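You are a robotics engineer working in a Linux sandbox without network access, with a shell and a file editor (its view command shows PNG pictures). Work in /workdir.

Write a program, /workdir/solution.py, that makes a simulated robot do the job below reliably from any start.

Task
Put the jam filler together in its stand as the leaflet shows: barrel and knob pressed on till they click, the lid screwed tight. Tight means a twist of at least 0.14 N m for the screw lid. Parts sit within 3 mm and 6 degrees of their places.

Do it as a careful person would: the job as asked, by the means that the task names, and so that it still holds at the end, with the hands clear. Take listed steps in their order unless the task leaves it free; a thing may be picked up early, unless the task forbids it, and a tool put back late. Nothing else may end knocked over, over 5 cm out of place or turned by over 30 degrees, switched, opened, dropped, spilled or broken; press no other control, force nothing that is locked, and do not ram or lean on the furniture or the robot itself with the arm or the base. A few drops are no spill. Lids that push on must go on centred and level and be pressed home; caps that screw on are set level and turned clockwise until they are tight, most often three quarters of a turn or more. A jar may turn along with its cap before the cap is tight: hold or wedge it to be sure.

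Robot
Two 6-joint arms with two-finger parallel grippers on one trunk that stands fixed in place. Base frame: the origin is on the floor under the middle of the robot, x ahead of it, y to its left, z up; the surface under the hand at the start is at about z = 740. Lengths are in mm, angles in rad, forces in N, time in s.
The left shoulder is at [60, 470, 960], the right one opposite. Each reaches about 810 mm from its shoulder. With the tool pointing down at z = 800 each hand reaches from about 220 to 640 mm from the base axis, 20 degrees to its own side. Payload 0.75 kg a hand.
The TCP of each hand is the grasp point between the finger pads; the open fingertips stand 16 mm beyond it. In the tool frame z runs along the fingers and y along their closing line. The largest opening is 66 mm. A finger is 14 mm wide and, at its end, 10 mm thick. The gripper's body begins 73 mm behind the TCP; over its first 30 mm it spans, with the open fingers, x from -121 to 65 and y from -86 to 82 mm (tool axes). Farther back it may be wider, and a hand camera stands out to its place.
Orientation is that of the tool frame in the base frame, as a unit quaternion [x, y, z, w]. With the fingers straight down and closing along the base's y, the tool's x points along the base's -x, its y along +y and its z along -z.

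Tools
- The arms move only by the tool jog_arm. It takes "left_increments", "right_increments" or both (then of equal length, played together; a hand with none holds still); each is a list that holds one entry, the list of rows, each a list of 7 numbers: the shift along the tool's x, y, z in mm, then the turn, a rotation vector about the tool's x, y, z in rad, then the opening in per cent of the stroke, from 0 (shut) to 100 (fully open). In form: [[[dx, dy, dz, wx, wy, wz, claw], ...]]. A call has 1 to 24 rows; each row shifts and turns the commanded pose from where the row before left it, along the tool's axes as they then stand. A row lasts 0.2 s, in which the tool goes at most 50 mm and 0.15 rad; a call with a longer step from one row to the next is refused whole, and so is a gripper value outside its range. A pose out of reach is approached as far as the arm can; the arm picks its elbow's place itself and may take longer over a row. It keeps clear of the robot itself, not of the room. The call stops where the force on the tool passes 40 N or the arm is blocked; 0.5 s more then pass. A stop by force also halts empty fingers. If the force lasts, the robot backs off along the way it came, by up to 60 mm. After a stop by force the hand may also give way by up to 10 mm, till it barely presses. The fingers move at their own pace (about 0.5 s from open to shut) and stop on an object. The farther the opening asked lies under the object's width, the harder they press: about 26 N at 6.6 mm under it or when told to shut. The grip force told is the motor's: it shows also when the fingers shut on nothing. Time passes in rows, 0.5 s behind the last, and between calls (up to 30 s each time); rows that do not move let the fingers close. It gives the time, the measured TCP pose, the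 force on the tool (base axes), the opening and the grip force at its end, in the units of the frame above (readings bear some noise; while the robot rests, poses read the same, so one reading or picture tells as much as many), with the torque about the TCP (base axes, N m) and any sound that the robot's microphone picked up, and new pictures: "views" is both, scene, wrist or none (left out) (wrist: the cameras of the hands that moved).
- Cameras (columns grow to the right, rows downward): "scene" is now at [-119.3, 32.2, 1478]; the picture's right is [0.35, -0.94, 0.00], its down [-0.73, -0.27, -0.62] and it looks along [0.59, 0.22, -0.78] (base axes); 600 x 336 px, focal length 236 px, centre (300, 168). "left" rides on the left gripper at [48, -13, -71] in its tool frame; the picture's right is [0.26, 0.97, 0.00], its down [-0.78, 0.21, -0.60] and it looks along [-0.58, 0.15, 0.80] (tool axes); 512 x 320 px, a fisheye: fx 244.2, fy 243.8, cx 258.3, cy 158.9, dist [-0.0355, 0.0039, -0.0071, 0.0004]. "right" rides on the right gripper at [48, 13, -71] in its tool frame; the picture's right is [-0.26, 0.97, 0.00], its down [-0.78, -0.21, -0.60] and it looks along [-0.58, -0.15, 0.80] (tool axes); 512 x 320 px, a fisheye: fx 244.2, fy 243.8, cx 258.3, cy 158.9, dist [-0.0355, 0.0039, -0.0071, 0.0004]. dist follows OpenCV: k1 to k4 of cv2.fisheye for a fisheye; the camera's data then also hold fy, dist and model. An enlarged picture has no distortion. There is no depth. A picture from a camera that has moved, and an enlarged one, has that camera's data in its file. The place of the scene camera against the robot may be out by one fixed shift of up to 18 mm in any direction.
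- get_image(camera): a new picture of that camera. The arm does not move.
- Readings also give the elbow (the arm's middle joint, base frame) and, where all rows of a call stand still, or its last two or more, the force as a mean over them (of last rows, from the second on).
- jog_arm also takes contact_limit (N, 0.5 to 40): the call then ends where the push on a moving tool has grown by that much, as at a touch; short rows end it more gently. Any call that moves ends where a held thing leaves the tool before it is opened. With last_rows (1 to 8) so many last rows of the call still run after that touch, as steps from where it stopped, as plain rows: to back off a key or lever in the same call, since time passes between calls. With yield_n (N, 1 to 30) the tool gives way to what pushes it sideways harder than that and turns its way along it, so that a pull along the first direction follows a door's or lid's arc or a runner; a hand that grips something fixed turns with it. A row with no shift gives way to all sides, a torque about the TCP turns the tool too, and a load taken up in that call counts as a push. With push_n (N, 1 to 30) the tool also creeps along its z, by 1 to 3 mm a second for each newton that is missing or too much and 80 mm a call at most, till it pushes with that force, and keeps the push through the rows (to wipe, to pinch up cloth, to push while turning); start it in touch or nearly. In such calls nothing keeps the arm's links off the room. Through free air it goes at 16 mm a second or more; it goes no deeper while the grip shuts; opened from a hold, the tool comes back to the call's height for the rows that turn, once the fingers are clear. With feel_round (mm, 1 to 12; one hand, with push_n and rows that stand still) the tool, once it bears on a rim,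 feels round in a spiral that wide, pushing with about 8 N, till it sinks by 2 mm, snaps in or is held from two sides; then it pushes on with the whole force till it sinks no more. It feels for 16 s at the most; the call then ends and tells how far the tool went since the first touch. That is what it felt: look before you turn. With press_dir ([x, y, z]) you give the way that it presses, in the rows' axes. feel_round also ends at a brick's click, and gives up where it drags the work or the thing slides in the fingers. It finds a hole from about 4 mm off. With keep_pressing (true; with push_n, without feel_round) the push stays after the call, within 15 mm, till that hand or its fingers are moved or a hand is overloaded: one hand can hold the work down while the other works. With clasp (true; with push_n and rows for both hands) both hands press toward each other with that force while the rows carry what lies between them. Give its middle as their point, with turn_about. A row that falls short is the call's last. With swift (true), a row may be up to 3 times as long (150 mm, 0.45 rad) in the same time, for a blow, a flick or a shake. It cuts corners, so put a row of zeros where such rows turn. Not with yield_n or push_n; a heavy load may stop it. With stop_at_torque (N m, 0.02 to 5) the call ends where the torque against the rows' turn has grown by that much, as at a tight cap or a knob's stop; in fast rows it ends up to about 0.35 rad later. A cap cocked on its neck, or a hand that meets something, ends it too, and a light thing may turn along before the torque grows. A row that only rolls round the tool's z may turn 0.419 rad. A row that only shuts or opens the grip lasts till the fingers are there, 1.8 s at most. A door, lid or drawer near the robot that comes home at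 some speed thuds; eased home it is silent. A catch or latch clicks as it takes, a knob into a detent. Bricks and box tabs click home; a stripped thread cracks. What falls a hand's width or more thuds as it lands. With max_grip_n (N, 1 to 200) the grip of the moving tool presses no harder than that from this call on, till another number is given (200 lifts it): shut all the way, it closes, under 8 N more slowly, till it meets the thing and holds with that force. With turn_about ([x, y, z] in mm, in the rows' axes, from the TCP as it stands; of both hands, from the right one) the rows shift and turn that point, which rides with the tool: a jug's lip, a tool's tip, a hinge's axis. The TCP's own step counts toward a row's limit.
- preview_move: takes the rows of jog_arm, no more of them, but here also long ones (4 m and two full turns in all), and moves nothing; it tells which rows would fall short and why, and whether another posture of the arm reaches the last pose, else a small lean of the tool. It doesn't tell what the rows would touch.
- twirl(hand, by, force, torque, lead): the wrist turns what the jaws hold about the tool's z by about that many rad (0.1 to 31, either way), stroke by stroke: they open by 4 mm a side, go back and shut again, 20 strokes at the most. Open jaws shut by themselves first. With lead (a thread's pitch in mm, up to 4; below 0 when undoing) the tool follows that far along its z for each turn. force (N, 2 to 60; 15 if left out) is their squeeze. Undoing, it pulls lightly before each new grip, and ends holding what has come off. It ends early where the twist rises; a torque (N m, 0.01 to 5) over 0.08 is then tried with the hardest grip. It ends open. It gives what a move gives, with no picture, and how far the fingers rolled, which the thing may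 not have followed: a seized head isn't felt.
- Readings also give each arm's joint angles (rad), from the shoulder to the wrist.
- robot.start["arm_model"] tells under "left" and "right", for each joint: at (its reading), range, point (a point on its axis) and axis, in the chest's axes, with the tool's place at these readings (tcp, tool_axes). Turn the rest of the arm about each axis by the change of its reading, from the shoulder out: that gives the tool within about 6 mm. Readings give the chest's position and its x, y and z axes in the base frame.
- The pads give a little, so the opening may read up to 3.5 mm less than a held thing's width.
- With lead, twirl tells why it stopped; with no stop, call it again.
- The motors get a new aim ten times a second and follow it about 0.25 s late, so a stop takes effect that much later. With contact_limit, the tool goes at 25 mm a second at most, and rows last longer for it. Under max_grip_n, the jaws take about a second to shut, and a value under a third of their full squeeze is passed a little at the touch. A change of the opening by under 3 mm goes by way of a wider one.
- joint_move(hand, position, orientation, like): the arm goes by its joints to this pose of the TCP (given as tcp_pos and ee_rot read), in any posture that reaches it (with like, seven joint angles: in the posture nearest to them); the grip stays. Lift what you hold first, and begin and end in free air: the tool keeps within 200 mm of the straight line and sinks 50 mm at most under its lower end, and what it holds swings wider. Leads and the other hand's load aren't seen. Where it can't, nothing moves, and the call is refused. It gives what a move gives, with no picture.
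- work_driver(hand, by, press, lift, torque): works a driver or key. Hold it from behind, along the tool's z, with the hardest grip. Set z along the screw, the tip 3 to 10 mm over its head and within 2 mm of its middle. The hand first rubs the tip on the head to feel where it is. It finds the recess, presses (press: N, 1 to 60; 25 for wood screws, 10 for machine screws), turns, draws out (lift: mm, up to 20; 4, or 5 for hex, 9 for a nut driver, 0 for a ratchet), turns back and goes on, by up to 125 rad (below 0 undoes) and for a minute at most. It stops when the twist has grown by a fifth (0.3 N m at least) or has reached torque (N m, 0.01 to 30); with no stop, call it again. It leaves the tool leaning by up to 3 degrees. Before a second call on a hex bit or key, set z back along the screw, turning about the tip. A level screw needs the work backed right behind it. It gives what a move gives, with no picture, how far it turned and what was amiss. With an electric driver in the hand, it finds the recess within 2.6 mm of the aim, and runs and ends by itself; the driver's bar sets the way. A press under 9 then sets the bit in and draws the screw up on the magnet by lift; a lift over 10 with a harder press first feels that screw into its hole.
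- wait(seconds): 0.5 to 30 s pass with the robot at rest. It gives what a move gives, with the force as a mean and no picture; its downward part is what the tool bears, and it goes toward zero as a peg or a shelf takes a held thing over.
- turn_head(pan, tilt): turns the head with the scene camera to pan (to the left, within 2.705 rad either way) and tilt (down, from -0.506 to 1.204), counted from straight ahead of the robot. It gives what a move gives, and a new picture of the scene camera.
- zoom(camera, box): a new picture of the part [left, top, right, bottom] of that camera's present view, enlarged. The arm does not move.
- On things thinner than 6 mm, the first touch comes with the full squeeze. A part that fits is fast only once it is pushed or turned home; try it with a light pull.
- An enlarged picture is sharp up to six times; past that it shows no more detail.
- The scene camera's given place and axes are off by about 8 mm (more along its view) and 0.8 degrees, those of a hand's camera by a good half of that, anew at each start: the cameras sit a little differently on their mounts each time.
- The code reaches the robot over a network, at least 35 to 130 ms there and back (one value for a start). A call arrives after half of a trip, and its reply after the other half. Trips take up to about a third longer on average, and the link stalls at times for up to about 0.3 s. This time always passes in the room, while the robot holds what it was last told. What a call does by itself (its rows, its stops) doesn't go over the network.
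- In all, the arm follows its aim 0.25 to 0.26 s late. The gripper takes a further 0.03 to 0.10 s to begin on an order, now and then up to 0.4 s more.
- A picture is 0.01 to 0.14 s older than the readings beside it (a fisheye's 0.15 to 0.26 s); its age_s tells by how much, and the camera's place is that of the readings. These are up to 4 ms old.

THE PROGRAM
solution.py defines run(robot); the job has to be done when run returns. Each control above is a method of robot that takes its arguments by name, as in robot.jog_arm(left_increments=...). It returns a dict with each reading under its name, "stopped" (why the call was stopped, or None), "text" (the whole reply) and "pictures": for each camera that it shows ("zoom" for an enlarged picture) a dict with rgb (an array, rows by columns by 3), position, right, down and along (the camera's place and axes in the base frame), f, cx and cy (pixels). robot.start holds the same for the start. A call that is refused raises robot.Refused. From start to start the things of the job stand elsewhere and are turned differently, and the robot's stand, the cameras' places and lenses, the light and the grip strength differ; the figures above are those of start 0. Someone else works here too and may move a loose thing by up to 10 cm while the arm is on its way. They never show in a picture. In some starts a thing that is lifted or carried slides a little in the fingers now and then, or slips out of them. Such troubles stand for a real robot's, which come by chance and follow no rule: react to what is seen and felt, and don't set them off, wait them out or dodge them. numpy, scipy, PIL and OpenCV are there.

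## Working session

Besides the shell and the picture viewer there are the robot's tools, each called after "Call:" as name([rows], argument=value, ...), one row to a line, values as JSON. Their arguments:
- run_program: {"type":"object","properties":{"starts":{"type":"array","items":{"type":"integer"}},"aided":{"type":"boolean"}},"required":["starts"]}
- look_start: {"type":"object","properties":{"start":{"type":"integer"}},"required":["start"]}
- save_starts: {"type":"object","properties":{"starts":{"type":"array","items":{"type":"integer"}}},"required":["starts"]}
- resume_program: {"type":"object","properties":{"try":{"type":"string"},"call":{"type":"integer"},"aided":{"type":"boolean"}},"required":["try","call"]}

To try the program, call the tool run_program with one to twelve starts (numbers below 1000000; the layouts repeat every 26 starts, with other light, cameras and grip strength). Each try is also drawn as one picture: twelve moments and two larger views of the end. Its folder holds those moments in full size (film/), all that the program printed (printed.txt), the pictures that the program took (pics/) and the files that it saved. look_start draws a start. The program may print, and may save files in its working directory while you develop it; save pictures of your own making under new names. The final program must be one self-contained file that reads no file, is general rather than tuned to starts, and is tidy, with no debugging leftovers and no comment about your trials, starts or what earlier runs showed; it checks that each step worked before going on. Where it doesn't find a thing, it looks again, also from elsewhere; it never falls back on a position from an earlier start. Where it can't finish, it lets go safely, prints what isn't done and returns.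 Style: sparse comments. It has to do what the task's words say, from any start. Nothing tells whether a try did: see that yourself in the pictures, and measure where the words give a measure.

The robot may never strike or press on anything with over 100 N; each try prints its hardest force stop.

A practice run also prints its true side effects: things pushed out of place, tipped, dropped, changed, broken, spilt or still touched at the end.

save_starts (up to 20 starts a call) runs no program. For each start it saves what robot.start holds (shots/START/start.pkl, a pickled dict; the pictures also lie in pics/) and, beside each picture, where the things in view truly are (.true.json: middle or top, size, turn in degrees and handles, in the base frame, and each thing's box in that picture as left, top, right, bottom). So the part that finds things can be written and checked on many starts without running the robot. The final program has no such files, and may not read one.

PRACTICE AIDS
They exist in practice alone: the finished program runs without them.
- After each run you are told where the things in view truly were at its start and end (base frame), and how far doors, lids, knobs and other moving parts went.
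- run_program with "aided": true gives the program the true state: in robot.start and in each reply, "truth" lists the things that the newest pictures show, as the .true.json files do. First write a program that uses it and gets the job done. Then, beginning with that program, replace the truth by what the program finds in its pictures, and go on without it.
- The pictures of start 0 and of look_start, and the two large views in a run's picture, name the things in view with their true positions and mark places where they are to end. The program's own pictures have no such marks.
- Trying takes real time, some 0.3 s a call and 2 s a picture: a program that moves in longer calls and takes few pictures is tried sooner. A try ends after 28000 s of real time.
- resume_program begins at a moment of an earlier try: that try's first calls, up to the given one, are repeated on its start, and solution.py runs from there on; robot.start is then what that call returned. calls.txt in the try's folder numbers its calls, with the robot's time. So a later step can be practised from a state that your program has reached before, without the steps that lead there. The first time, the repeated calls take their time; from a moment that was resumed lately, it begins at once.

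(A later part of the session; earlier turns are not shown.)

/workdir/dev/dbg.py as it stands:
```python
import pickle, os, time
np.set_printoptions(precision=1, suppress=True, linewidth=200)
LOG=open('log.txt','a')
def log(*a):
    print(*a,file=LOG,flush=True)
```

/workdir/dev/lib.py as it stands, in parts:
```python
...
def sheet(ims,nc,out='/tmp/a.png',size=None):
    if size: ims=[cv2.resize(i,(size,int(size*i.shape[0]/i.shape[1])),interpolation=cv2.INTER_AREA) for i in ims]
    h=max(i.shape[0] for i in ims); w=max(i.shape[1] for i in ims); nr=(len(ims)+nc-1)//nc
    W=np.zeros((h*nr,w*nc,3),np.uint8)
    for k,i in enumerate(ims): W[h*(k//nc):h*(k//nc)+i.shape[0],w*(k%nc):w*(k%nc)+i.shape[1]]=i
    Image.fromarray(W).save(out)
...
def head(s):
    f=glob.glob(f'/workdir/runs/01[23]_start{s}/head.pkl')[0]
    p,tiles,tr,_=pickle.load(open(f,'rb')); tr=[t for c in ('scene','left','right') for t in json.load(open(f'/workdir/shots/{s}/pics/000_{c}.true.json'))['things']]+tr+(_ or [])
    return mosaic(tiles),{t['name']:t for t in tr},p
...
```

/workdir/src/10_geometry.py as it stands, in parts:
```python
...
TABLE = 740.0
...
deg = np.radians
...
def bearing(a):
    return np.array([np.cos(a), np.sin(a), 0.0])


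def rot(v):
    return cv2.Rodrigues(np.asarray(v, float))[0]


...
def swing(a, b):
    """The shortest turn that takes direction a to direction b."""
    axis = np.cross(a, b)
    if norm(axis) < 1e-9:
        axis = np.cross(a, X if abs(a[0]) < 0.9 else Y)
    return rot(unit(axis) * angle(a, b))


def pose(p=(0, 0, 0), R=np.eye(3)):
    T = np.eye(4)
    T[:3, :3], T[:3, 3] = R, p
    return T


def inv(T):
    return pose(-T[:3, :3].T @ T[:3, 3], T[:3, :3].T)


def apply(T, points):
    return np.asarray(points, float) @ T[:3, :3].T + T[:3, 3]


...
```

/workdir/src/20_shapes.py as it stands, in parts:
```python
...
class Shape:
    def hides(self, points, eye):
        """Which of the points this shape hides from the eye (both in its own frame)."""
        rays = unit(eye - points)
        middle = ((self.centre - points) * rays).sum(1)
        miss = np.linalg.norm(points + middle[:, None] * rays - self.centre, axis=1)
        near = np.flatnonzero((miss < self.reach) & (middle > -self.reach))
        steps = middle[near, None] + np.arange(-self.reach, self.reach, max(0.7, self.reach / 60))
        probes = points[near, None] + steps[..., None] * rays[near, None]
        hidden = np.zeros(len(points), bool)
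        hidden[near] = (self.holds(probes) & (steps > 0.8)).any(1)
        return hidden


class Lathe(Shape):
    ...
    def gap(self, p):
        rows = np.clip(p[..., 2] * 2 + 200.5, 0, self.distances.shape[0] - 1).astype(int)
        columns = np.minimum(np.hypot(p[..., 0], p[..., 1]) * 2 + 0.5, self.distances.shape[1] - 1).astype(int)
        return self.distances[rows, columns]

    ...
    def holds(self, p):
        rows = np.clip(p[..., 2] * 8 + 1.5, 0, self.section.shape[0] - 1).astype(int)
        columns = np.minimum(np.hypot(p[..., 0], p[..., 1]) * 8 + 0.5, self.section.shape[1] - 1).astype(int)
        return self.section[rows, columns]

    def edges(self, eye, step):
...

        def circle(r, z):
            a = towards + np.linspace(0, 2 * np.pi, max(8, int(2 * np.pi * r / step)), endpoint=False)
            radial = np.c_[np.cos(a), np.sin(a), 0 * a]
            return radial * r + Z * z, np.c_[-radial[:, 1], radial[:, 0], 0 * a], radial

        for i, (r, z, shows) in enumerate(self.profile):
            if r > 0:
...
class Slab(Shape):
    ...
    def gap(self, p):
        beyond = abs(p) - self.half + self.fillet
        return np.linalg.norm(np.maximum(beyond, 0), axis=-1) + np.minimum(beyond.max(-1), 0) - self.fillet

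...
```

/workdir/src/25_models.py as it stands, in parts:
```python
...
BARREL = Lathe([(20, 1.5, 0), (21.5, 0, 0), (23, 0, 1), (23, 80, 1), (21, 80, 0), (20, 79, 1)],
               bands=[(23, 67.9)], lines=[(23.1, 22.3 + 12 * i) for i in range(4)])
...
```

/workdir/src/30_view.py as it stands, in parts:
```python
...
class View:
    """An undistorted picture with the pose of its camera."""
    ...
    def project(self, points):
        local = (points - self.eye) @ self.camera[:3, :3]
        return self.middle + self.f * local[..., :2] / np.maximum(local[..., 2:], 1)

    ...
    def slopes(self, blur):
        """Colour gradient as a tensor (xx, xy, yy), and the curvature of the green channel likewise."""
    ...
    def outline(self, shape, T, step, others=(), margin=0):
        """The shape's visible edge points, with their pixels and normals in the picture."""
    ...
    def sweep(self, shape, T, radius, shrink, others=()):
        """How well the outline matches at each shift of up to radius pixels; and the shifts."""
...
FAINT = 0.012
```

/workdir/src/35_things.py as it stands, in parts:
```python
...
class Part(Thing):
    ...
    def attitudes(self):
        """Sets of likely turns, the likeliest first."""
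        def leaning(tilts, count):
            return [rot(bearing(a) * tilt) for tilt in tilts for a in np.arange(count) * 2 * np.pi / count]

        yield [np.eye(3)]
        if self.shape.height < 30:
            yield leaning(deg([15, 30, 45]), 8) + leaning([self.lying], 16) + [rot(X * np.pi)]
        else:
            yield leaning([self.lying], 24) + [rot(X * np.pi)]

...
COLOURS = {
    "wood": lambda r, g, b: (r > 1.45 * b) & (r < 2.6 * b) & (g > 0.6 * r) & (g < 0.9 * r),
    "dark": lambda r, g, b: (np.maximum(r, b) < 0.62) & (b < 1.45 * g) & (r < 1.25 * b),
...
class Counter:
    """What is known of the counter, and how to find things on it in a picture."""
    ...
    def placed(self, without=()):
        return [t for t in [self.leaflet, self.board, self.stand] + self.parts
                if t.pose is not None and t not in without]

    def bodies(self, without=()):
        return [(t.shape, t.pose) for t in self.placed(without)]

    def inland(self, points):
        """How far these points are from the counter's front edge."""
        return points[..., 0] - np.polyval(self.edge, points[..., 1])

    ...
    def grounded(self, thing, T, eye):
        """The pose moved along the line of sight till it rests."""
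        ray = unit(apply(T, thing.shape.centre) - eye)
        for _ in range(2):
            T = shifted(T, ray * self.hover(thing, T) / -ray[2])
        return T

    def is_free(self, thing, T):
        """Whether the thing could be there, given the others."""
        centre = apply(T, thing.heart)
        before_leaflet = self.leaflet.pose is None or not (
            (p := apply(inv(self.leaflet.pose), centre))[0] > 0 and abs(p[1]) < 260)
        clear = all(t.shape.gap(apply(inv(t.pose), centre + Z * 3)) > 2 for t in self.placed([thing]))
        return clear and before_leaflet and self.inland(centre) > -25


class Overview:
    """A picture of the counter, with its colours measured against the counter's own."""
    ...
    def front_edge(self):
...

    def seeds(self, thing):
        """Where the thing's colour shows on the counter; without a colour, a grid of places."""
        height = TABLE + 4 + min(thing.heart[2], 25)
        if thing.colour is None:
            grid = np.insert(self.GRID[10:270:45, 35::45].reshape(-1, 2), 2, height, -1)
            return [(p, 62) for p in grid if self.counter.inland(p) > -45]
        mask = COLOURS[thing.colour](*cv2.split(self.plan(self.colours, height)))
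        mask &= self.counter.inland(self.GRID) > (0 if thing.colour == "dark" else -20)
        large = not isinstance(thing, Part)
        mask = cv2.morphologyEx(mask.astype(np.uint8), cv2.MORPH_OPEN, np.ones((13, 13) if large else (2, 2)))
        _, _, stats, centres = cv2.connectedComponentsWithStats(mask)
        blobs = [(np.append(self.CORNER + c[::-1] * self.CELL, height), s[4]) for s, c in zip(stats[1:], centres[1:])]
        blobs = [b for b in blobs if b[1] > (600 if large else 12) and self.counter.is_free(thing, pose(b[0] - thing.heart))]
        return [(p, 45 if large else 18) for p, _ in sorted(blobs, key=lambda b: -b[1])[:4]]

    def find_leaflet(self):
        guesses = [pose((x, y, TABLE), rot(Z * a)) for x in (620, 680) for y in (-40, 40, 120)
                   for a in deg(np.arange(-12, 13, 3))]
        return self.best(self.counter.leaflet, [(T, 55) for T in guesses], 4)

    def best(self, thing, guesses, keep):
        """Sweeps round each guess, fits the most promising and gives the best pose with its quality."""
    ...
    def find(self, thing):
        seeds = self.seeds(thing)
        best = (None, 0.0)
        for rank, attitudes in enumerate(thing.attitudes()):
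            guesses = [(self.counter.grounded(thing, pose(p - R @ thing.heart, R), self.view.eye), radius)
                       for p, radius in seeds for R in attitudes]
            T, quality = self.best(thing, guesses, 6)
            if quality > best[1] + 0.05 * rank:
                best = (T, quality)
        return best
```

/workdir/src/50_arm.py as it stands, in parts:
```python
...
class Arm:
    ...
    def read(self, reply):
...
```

```bash
cd /workdir; python3 - <<'E'
s=open('src/35_things.py').read()
s=s.replace('(r > 1.45 * b) & (r < 2.6 * b) & (g > 0.6 * r) & (g < 0.9 * r)','(r > 1.22 * b) & (r < 2.2 * b) & (g > 0.7 * r) & (g < r)')
s=s.replace('''                best = (T, quality)
        return best''','''                best = (T, quality)
            if best[1] > 0.75:
                break
        return best''')
open('src/35_things.py','w').write(s)
s=open('src/20_shapes.py').read()
s=s.replace('''        def circle(r, z):
            a = towards + np.linspace(0, 2 * np.pi, max(8, int(2 * np.pi * r / step)), endpoint=False)
            radial = np.c_[np.cos(a), np.sin(a), 0 * a]
            return radial * r + Z * z, np.c_[-radial[:, 1], radial[:, 0], 0 * a], radial
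''','''        def circle(r, z):
            count = max(8, int(2 * np.pi * r / step))
            a = towards + np.arange(count) * (2 * np.pi / count)
            radial = np.array([np.cos(a), np.sin(a), 0 * a]).T
            return radial * r + Z * z, radial[:, [1, 0, 2]] * [-1, 1, 0], radial
''')
s=s.replace('''        steps = middle[near, None] + np.arange(-self.reach, self.reach, max(0.7, self.reach / 60))
        probes = points[near, None] + steps[..., None] * rays[near, None]
''','''        steps = middle[near, None] + np.arange(-self.reach, self.reach, max(0.8, self.reach / 40))
        probes = np.float32(points[near, None]) + np.float32(steps[..., None]) * np.float32(rays[near, None])
''')
s=s.replace("columns = np.minimum(np.hypot(p[..., 0], p[..., 1]) * 8 + 0.5,","columns = np.minimum(np.sqrt(p[..., 0] ** 2 + p[..., 1] ** 2) * 8 + 0.5,")
s=s.replace("columns = np.minimum(np.hypot(p[..., 0], p[..., 1]) * 2 + 0.5,","columns = np.minimum(np.sqrt(p[..., 0] ** 2 + p[..., 1] ** 2) * 2 + 0.5,")
open('src/20_shapes.py','w').write(s)
E
export OMP_NUM_THREADS=1 OPENBLAS_NUM_THREADS=1; (timeout 570 python3 dev/t5.py 0 1 2 3 4 5 6 7 8 9 10 11 > /tmp/o1 2>&1 & timeout 570 python3 dev/t5.py 12 13 14 16 17 18 19 20 21 22 23 25 > /tmp/o2 2>&1; wait); cat /tmp/o1 /tmp/o2
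```

```text
 0 e319 lf0.99 bo0.59 st0.85 kn0.88 co0.67[e5 t27/26] pi0.88 li0.80 no0.77 ba0.63[e3 t88/90]  22s
 1 e259 lf0.96 bo0.79 st0.81 kn0.91 co0.82 pi0.81 li0.81 no0.73 ba0.82  21s
 2 e251 lf0.93 bo0.80 st0.81 kn0.88 co0.80 pi0.82 li0.79 no0.71 ba0.77  22s
 3 e251 lf0.99 bo0.75 st0.81 kn0.91 co0.64[e1 t40/40] pi0.86 li0.79 no0.73 ba0.75  21s
 4 e341 lf0.92 bo0.75 st0.84 kn0.89 co0.81 pi0.40[e3 t104/109] li0.80[e3 t11/11] no0.72 ba0.82  21s
 5 e251 lf0.85 bo0.66 st0.82 kn0.90 co0.82 pi0.58 li0.83 no0.76 ba0.70  18s
 6 e251 lf0.94 bo0.49 st0.82[e17 t1/0]!! kn0.89[e14 t0/0]!! co0.82 pi0.86 li0.86[e6 t13/14] no0.67 ba0.79  20s
 7 e243 lf0.95 bo0.77 st0.82 kn0.91 co0.83 pi0.89 li0.82 no0.71 ba0.33[e370 t178/90]!!  26s
 8 e247 lf0.97 bo0.72 st0.82 kn0.90 co0.81[e3 t30/33] pi0.33[e45 t2/83]!! li0.80 no0.77 ba0.74  19s
 9 e241 lf0.92 bo0.76 st0.78 kn0.86 co0.81 pi0.77 li0.82 no0.68 ba0.72  31s
10 e243 lf0.99 bo0.55 st0.77 kn0.87 co0.81 pi0.85 li0.81 no0.69 ba0.68  30s
11 e261 lf0.86 bo0.64 st0.81 kn0.89 co0.82 pi0.79 li0.82 no0.71 ba0.68  24s
12 e237 lf0.93 bo0.79 st0.80 kn0.92 co0.81 pi0.87 li0.79 no0.76 ba0.64[e2 t92/90]  27s
13 e239 lf0.99 bo0.84 st0.80 kn0.85 co0.82 pi0.88 li0.81 no0.73 ba0.78  23s
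14 e285 lf0.82 bo0.76 st0.80 kn0.91 co0.78 pi0.77 li0.81 no0.79 ba0.83  10s
16 e313 lf0.83 bo0.62 st0.85 kn0.88 collar NONE pi0.84 li0.80 no0.68 ba0.67  26s
17 e295 lf0.91 bo0.74 st0.84 kn0.69 co0.83 pi0.78 li0.84 no0.72 ba0.65  25s
18 e243 lf0.86 bo0.78 st0.83 kn0.78[e4 t1/61]!! co0.84 pi0.86 li0.74 no0.73 ba0.69  28s
19 e255 lf0.89 bo0.80 st0.81 kn0.89 co0.80 pi0.86 li0.82 no0.68 ba0.77  16s
20 e247 lf0.99 bo0.75 st0.74 kn0.88 co0.74 pi0.80 li0.81 no0.71 ba0.69  28s
21 e267 lf0.98 bo0.60 st0.83 kn0.86 co0.82 pi0.83 li0.82 no0.79 ba0.66  15s
22 e305 lf0.98 bo0.82 st0.77 kn0.88 co0.79 pi0.73[e6 t99/99] li0.81 no0.69 ba0.74[e6 t91/90]  29s
23 e275 lf0.97 bo0.78 st0.77 kn0.88 co0.79 pi0.81 li0.79 no0.74 ba0.75  29s
25 e325 lf0.97 bo0.74 st0.80 kn0.90 co0.81 pi0.84 li0.83[e1 t13/12] no0.76 ba0.64  17s
```

```bash
cd /workdir; python3 - <<'E'
exec(open('/workdir/dev/lib.py').read())
ims=[]
for s,n in ((7,'barrel'),(8,'piston'),(16,'stop collar'),(18,'knob'),(4,'piston'),(5,'piston'),(12,'barrel'),(0,'barrel')):
    m,t,p=head(s); v=View(m); u=v.project(np.array(t[n]['centre'])).astype(int)
    ims.append(cv2.resize(m['rgb'][max(u[1]-90,0):u[1]+90,u[0]-90:u[0]+90],None,fx=2,fy=2,interpolation=cv2.INTER_CUBIC))
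sheet(ims,4)
E
```

```text
(no output)
```

View /tmp/a.png

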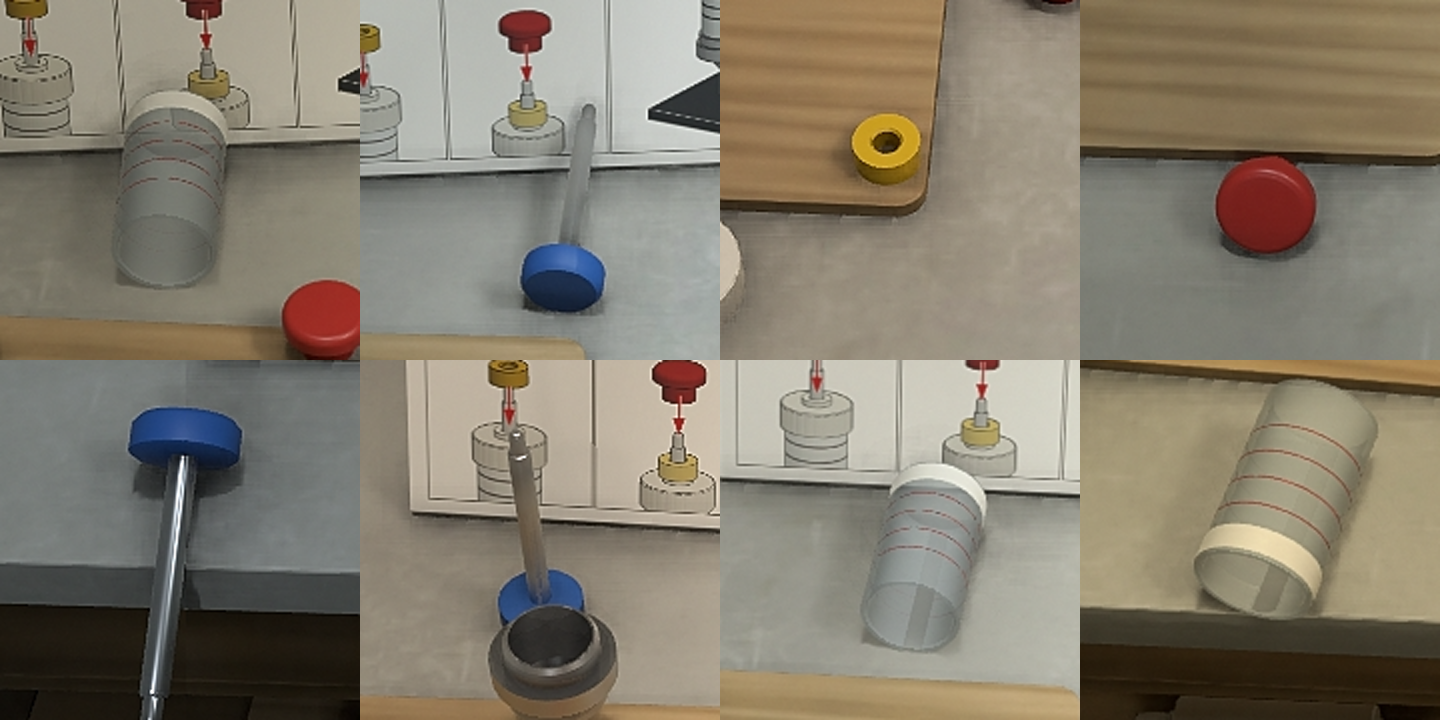

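```bash
cd /workdir; python3 - <<'E'
s=open('src/35_things.py').read()
s=s.replace('''        clear = all(t.shape.gap(apply(inv(t.pose), centre + Z * 3)) > 2 for t in self.placed([thing]))''','''        centre[2] = max(centre[2], TABLE + 16)
        clear = all(t.shape.gap(apply(inv(t.pose), centre)) > 2 for t in self.placed([thing]))''')
s=s.replace('''            yield leaning([self.lying], 24) + [rot(X * np.pi)]''','''            tilts = self.lying + deg(np.array([-13, 0, 11] if self.colour else [0]))
            yield leaning(tilts, 60 if self.colour else 30) + [rot(X * np.pi)]''')
s=s.replace('''            if best[1] > 0.75:
                break''','''            if best[1] > (0.85 if thing.colour else 0.62):
                break''')
s=s.replace("if quality > best[1] + 0.05 * rank:","if quality > best[1] + 0.03 * rank:")
s=s.replace('''            return [(p, 62) for p in grid if self.counter.inland(p) > -45]''','''            busy = cv2.dilate(self.unexplained(), np.ones((55, 55), np.uint8))[10:270:45, 35::45].ravel()
            return [(p, 62) for p in grid[busy > 0] if self.counter.inland(p) > -45]''')
s=s.replace('''    def seeds(self, thing):''','''    def unexplained(self):
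        """Where, seen from above, edges crowd that belong to nothing known."""
        xx, _, yy = cv2.split(self.view.slopes(1.0)[0])
        edges = np.float32(xx + yy > FAINT ** 2)
        for shape, T in self.counter.bodies([self.counter.board]):
            pixels = self.view.outline(shape, T, 5.0, margin=1000)[1]
            if len(pixels) > 2:
                cv2.fillConvexPoly(edges, cv2.convexHull(np.int32(pixels)), 0)
        plan = self.plan(edges, TABLE + 25) * (self.counter.inland(self.GRID) > 0)
        return np.uint8(cv2.blur(plan, (19, 19)) > 0.12)

    def seeds(self, thing):''')
open('src/35_things.py','w').write(s)
E
cat > /tmp/t.py <<'E'
exec(open('/workdir/dev/lib.py').read())
ims=[]
for s in (7,12):
    m,t,p=head(s); v=View(m); c=Counter(); o=Overview(v,c)
    c.edge=o.front_edge(); c.leaflet.pose,q=o.find_leaflet()
    for th in (c.board,c.stand,c.knob,c.collar,c.piston,c.lid,c.nozzle):
        T,q=o.find(th); th.pose=c.grounded(th,T,v.eye)
    u=o.unexplained(); P=np.clip(o.plan(o.colours,765)*130,0,255).astype(np.uint8); P[u>0,0]=255; ims.append(P[::-1,::-1].copy())
    print(len(o.seeds(c.barrel)))
    cen=np.array(t['barrel']['centre']); 
    for a in range(-24,25,12):
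        R=swing(Z,bearing(deg(a))); T=pose(cen-R@BARREL.centre,R)
        sc,sh=v.sweep(BARREL,T,40,2); T2,q=v.find(BARREL,T,30,slack=(10,0.15)); print(a,sc.max(),q,c.is_free(c.barrel,T2),apply(T2,BARREL.centre),T2[:3,2])
    t0=time.time(); T,q=o.find(c.barrel); print(q,apply(T,BARREL.centre),time.time()-t0)
sheet(ims,2)
E
python3 /tmp/t.py
```

```text
46
-24 0.14627747 0.219242796407341 True [622.33 141.46 779.72] [ 0.92 -0.4  -0.  ]
-12 0.17547783 0.24443820191912163 True [614.94 153.67 778.29] [ 0.98 -0.18 -0.03]
0 0.33814973 0.5978086504214379 True [586.14 156.71 774.95] [ 1.    0.06 -0.03]
12 0.2598909 0.588129014221522 True [591.39 157.78 770.04] [ 1.    0.06 -0.03]
24 0.13265628 0.20651416873616932 True [593.4  168.77 765.4 ] [ 0.91  0.41 -0.02]
0.6009590808836963 [583.42 156.14 777.53] 6.9333977699279785
40
-24 0.19358024 0.3056903496929183 True [606.79  72.23 755.94] [ 0.96 -0.29 -0.01]
-12 0.35449678 0.6343727343085409 True [583.18  70.1  777.95] [ 0.99 -0.1  -0.03]
0 0.34434655 0.633606415914217 True [584.17  70.23 777.04] [ 1.   -0.1  -0.03]
12 0.19538535 0.31097502785089604 True [589.4   73.32 771.97] [ 1.    0.06 -0.02]
24 0.14764288 0.20680485813215024 True [596.68  87.92 762.19] [0.9  0.43 0.01]
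0.6384024217605864 [580.51  69.92 780.51] 6.201125860214233
```

```bash
cd /workdir && ls && cat build.sh && wc -l src/*.py dev/*.py && cat src/00*.py src/10_geometry.py src/20_shapes.py src/25_models.py
```

```text
build.sh
dev
pics
runs
shots
solution.py
src
start0
tools
#!/bin/bash
# usage: build.sh [extra.py]  -> debug build;  build.sh final -> tidy build
cd /workdir
if [ "$1" = final ]; then cat src/*.py | grep -v '# DBG$' > solution.py; else (cat src/*.py; echo; cat dev/dbg.py $1) > solution.py; fi
python3 -m py_compile solution.py && rm -rf __pycache__
   75 src/10_geometry.py
  167 src/20_shapes.py
   35 src/25_models.py
  157 src/30_view.py
  205 src/35_things.py
   42 src/40_kinematics.py
  105 src/50_arm.py
   77 dev/base0.py
   56 dev/calib.py
    5 dev/dbg.py
   33 dev/fing.py
   31 dev/lib.py
   19 dev/t1.py
   15 dev/t2.py
   22 dev/t3.py
   19 dev/t4.py
   21 dev/t5.py
 1084 total
"""Assembles the jam filler: nozzle, barrel, piston, lid, collar and knob, in the leaflet's order.

The head camera maps the counter. Each grasp and each fit is then steered by the hand's own
camera, which matches the known shapes against the edges in enlarged pictures.
Lengths are in mm, angles in rad; a pose is a 4x4 matrix.
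"""
import cv2
import numpy as np
from scipy.spatial.transform import Rotation

TABLE = 740.0
X, Y, Z = np.eye(3)
deg = np.radians


# ---------------------------------------------------------------- geometry

def unit(v):
    return v / (np.linalg.norm(v, axis=-1, keepdims=True) + 1e-12)


def norm(v):
    return float(np.linalg.norm(v))


def angle(a, b):
    return float(np.arccos(np.clip(unit(a) @ unit(b), -1, 1)))


def bearing(a):
    return np.array([np.cos(a), np.sin(a), 0.0])


def rot(v):
    return cv2.Rodrigues(np.asarray(v, float))[0]


def rotvec(R):
    return Rotation.from_matrix(R[:3, :3]).as_rotvec()


def swing(a, b):
    """The shortest turn that takes direction a to direction b."""
    axis = np.cross(a, b)
    if norm(axis) < 1e-9:
        axis = np.cross(a, X if abs(a[0]) < 0.9 else Y)
    return rot(unit(axis) * angle(a, b))


def pose(p=(0, 0, 0), R=np.eye(3)):
    T = np.eye(4)
    T[:3, :3], T[:3, 3] = R, p
    return T


def inv(T):
    return pose(-T[:3, :3].T @ T[:3, 3], T[:3, :3].T)


def apply(T, points):
    return np.asarray(points, float) @ T[:3, :3].T + T[:3, 3]


def shifted(T, d):
    return pose(T[:3, 3] + d, T[:3, :3])


def turned(T, R, about):
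    return pose(about + R @ (T[:3, 3] - about), R @ T[:3, :3])


def blend(A, B, s):
    return pose(A[:3, 3] + s * (B[:3, 3] - A[:3, 3]), A[:3, :3] @ rot(s * rotvec(inv(A) @ B)))


# ---------------------------------------------------------------- shapes

class Shape:
    def hides(self, points, eye):
        """Which of the points this shape hides from the eye (both in its own frame)."""
        rays = unit(eye - points)
        middle = ((self.centre - points) * rays).sum(1)
        miss = np.linalg.norm(points + middle[:, None] * rays - self.centre, axis=1)
        near = np.flatnonzero((miss < self.reach) & (middle > -self.reach))
        steps = middle[near, None] + np.arange(-self.reach, self.reach, max(0.8, self.reach / 40))
        probes = np.float32(points[near, None]) + np.float32(steps[..., None]) * np.float32(rays[near, None])
        hidden = np.zeros(len(points), bool)
        hidden[near] = (self.holds(probes) & (steps > 0.8)).any(1)
        return hidden


class Lathe(Shape):
    """A body of revolution about z. Profile rows: radius, height, whether the corner shows."""

    def __init__(self, profile, bands=(), lines=()):
        self.profile = np.array(profile, float)
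        self.bands, self.lines = bands, lines
        r, z = self.profile[:, 0], self.profile[:, 1]
        self.radius, self.height = r.max(), z.max()
        self.centre = Z * (z.min() + z.max()) / 2
        self.reach = np.hypot(r, z - self.centre[2]).max()
        side = np.roll(self.profile[:, :2], -1, 0) - self.profile[:, :2]
        self.normals = unit(side[:, ::-1] * [1, -1])
        section = np.zeros((int(self.height * 8) + 4, int(self.radius * 8) + 4), np.uint8)
        cv2.fillPoly(section, [np.round(self.profile[:, :2] * 8 + [0, 1]).astype(np.int32)], 1)
        self.section = cv2.erode(section, np.ones((5, 5), np.uint8)) > 0
        solid = np.maximum.accumulate(section[1:-2:4, ::-1], 1)[:, ::-1][:, ::4]
        outside = np.pad(1 - solid, ((200, 200), (0, 200)), constant_values=1)
        self.distances = cv2.distanceTransform(outside, cv2.DIST_L2, cv2.DIST_MASK_PRECISE) / 2

    def gap(self, p):
        rows = np.clip(p[..., 2] * 2 + 200.5, 0, self.distances.shape[0] - 1).astype(int)
        columns = np.minimum(np.sqrt(p[..., 0] ** 2 + p[..., 1] ** 2) * 2 + 0.5, self.distances.shape[1] - 1).astype(int)
        return self.distances[rows, columns]

    def rims(self):
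        """Points round every corner of the profile."""
        return np.array([r * bearing(a) + Z * z for r, z, _ in self.profile for a in deg(np.arange(0, 360, 15))])

    def holds(self, p):
        rows = np.clip(p[..., 2] * 8 + 1.5, 0, self.section.shape[0] - 1).astype(int)
        columns = np.minimum(np.sqrt(p[..., 0] ** 2 + p[..., 1] ** 2) * 8 + 0.5, self.section.shape[1] - 1).astype(int)
        return self.section[rows, columns]

    def edges(self, eye, step):
        """Points, tangents and 'is a painted line' of what shows as an edge from the eye."""
        out = []
        far, towards = np.hypot(eye[0], eye[1]) + 1e-9, np.arctan2(eye[1], eye[0])

        def circle(r, z):
            count = max(8, int(2 * np.pi * r / step))
            a = towards + np.arange(count) * (2 * np.pi / count)
            radial = np.array([np.cos(a), np.sin(a), 0 * a]).T
            return radial * r + Z * z, radial[:, [1, 0, 2]] * [-1, 1, 0], radial

        for i, (r, z, shows) in enumerate(self.profile):
            if r > 0:
                p, t, radial = circle(r, z)
                before, after = ((unit(eye - p) * (radial * n[0] + Z * n[1])).sum(1)
                                 for n in self.normals[[i - 1, i]])
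                keep = (before * after < 0) | ((shows > 0) & (before > 0) & (after > 0))
                out.append((p[keep], t[keep], 0))
            r1, z1 = self.profile[(i + 1) % len(self.profile), :2]
            nr, nz = self.normals[i]
            if nr > 0.1 and abs(c := (r * nr + (z - eye[2]) * nz) / (nr * far)) < 1:
                count = max(1, round(np.hypot(r1 - r, z1 - z) / step))
                s = (np.arange(count)[:, None] + 0.5) / count
                for radial in (bearing(towards + np.arccos(c)), bearing(towards - np.arccos(c))):
                    a, b = radial * r + Z * z, radial * r1 + Z * z1
                    out.append((a + s * (b - a), np.tile(unit(b - a), (count, 1)), 0))
        for kind, circles in enumerate((self.bands, self.lines)):
            for r, z in circles:
                p, t, radial = circle(r, z)
                keep = (unit(eye - p) * radial).sum(1) > 0.1
                out.append((p[keep], t[keep], kind))
        return (np.vstack([o[0] for o in out]), np.vstack([o[1] for o in out]),
                np.concatenate([np.full(len(o[0]), bool(o[2])) for o in out]))


class Slab(Shape):
    """A box with rounded edges; it shows by its contour."""

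    def __init__(self, size, fillet, corner=0.0):
        self.half, self.fillet, self.corner = np.array(size) / 2, fillet, corner
        self.centre, self.reach = np.zeros(3), norm(self.half)

    def gap(self, p):
        beyond = abs(p) - self.half + self.fillet
        return np.linalg.norm(np.maximum(beyond, 0), axis=-1) + np.minimum(beyond.max(-1), 0) - self.fillet

    def holds(self, p):
        return self.gap(p) < -0.3

    def edges(self, eye, step):
        points, tangents = [], []
        core = self.half - self.fillet
        for i in range(3):
            span = core[i] - self.corner
            s = np.arange(-span + step / 2, span, step)[:, None]
            for signs in ((1, 1), (1, -1), (-1, 1), (-1, -1)):
                outward = np.insert(signs, i, 0)
                along = np.eye(3)[i]
                n = unit(np.cross(along, eye - core * outward))
                n *= np.sign(n @ outward)
                if (n * outward).min() >= 0:
                    points.append(core * outward + n * self.fillet + s * along)
                    tangents.append(np.tile(along, (len(s), 1)))
        points = np.vstack(points + [np.zeros((0, 3))])
        return points, np.vstack(tangents + [points[:0]]), np.zeros(len(points), bool)


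class Taper(Shape):
    """A convex body between two rectangles (x0, x1, y0, y1, z); its contour shows, but not at the second."""

    def __init__(self, *ends):
        corners = np.array([[(x0, y0, z), (x1, y0, z), (x1, y1, z), (x0, y1, z)] for x0, x1, y0, y1, z in ends], float)
        self.centre = corners.mean((0, 1))
        self.reach = np.linalg.norm(corners - self.centre, axis=2).max()
        tip, root = corners
        normals = unit(np.vstack([np.cross(np.roll(tip, -1, 0) - tip, root - tip), Z, Z]))
        self.anchors = np.vstack([tip, tip[0], root[0]])
        self.normals = normals * np.sign(((self.anchors - self.centre) * normals).sum(1))[:, None]
        self.creases = ([(tip[i], root[i], i - 1 + 4 * (i == 0), i) for i in range(4)]
                        + [(tip[i], tip[(i + 1) % 4], i, 4) for i in range(4)])

    def hides(self, points, eye):
        depth = (self.anchors * self.normals).sum(1) - points @ self.normals.T - 0.05
        rate = (eye - points) @ self.normals.T
        crossing = depth / np.where(rate == 0, 1e-9, rate)
        return np.where(rate < 0, crossing, 0).max(1).clip(0) < np.where(rate >= 0, crossing, 1).min(1)

    def edges(self, eye, step):
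        facing = ((eye - self.anchors) * self.normals).sum(1) > 0
        points, tangents = [], []
        for a, b, i, j in self.creases:
            if facing[i] != facing[j]:
                count = round(norm(b - a) / step)
                points += [a + (b - a) * (k + 0.5) / count for k in range(count)]
                tangents += [unit(b - a)] * count
        return np.reshape(points, (-1, 3)), np.reshape(tangents, (-1, 3)), np.zeros(len(points), bool)


class Group(Shape):
    """Shapes fixed to each other, as (shape, pose) pairs."""

    def __init__(self, members, centre):
        self.members, self.centre = members, np.array(centre, float)
        self.reach = max(norm(apply(T, s.centre) - self.centre) + s.reach for s, T in members)

    def gap(self, p):
        return np.min([s.gap(apply(inv(T), p)) for s, T in self.members], 0)

    def hides(self, points, eye):
        return np.any([s.hides(apply(inv(T), points), apply(inv(T), eye)) for s, T in self.members], 0)

    def edges(self, eye, step):
        found = [(s.edges(apply(inv(T), eye), step), T) for s, T in self.members]
        return (np.vstack([apply(T, e[0]) for e, T in found]),
                np.vstack([e[1] @ T[:3, :3].T for e, T in found]),
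                np.concatenate([e[2] for e, _ in found]))


NOZZLE = Lathe([(0, 0, 0), (2.5, 0, 0), (3.5, 1, 0), (3.5, 29.6, 0), (21, 49.8, 1), (21, 62, 0), (26, 62, 1),
                (26, 72, 1), (19.7, 72, 0), (19.7, 80, 1), (17.6, 82, 0), (17.1, 82, 1), (17.1, 56, 0), (0, 56, 0)])
BARREL = Lathe([(20, 1.5, 0), (21.5, 0, 0), (23, 0, 1), (23, 80, 1), (21, 80, 0), (20, 79, 1)],
               bands=[(23, 67.9)], lines=[(23.1, 22.3 + 12 * i) for i in range(4)])
PISTON = Lathe([(0, 0, 0), (17.5, 0, 1), (19.4, 2, 0), (19.4, 13.7, 1), (4.9, 13.7, 0), (4.9, 101.5, 0),
                (4, 102.4, 0), (3.4, 102.4, 0), (3.4, 111, 0), (2.3, 113, 0), (0, 113, 0)])
LID = Lathe([(23.5, 0, 1), (27, 0, 1), (27, 17, 1), (11, 17, 0), (11, 22, 1), (5.6, 22, 1), (5.6, 14, 1),
             (23.5, 14, 0)])
COLLAR = Lathe([(5.6, 1.2, 1), (6.9, 0, 1), (14, 0, 1), (14, 12, 1), (6.9, 12, 1), (5.6, 10.8, 1)])
KNOB = Lathe([(3.7, 0, 1), (12, 0, 1), (12, 14.2, 0), (18.5, 14.2, 0), (19, 14.7, 0), (19, 20.1, 0), (18.1, 22.2, 0),
              (15.9, 23, 0), (0, 23, 0), (0, 12, 0), (3.7, 12, 0)])
RING = Lathe([(22, 0, 1), (29, 0, 1), (29, 14, 1), (22.8, 14, 1), (22, 13, 0)])
POST = Lathe([(0, 0, 0), (7, 0, 0), (7, 72, 0), (6, 73, 1), (0, 73, 0)])
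STAND = Group([(RING, pose((0, 0, 71))), (POST, pose((0, 60.2, 12))),
               (Slab((120, 135, 10.4), 3), pose((0, 12.3, 7.2))), (Slab((11.8, 30, 10.6), 1.5), pose((0, 42, 77.7)))],
              (0, 10, 42))


CUP = Lathe([(0, 0, 0), (25, 0, 1), (25, 66, 1), (22, 66, 1), (22, 3, 0), (0, 3, 0)])
PLANK = Group([(Slab((190, 260, 9), 1, 8), pose((0, 0, 4.5)))], (0, 0, 9))
BOARD = Group([(PLANK, pose()), (CUP, pose((45, 85, 9)))], (0, 0, 9))
LEAFLET = Group([(Slab((3, 420, 297), 1), pose(R=rot(Y * deg(28.5))) @ pose((1.5, 0, 150)))], (0, 0, 0))


def fingertips(opening):
    return Group([(Taper((-5.15, 5.15, s * opening / 2, s * (opening / 2 + 1.35), 16),
                         (-14, 10.7, s * (opening / 2 + 2.25), s * (opening / 2 + 13.4), -12)), pose())
                  for s in (1, -1)], (0, 0, 5))


def fingers(opening):
    """Both fingers down to their roots, a little oversize: what they may hide from the hand's camera."""
    ends = [((-6, 6.2, -0.5, 2, 16.5), (-27, 21, 3, 32, -52)), ((-25, 30, 1, 32, -46), (-25, 32, 1, 32, -68))]
    return Group([(Taper(*[(x0, x1, s * (opening / 2 + y0), s * (opening / 2 + y1), z) for x0, x1, y0, y1, z in e]),
                   pose()) for e in ends for s in (1, -1)], (0, 0, -25))cat: 'src/00*.py': No such file or directory
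```

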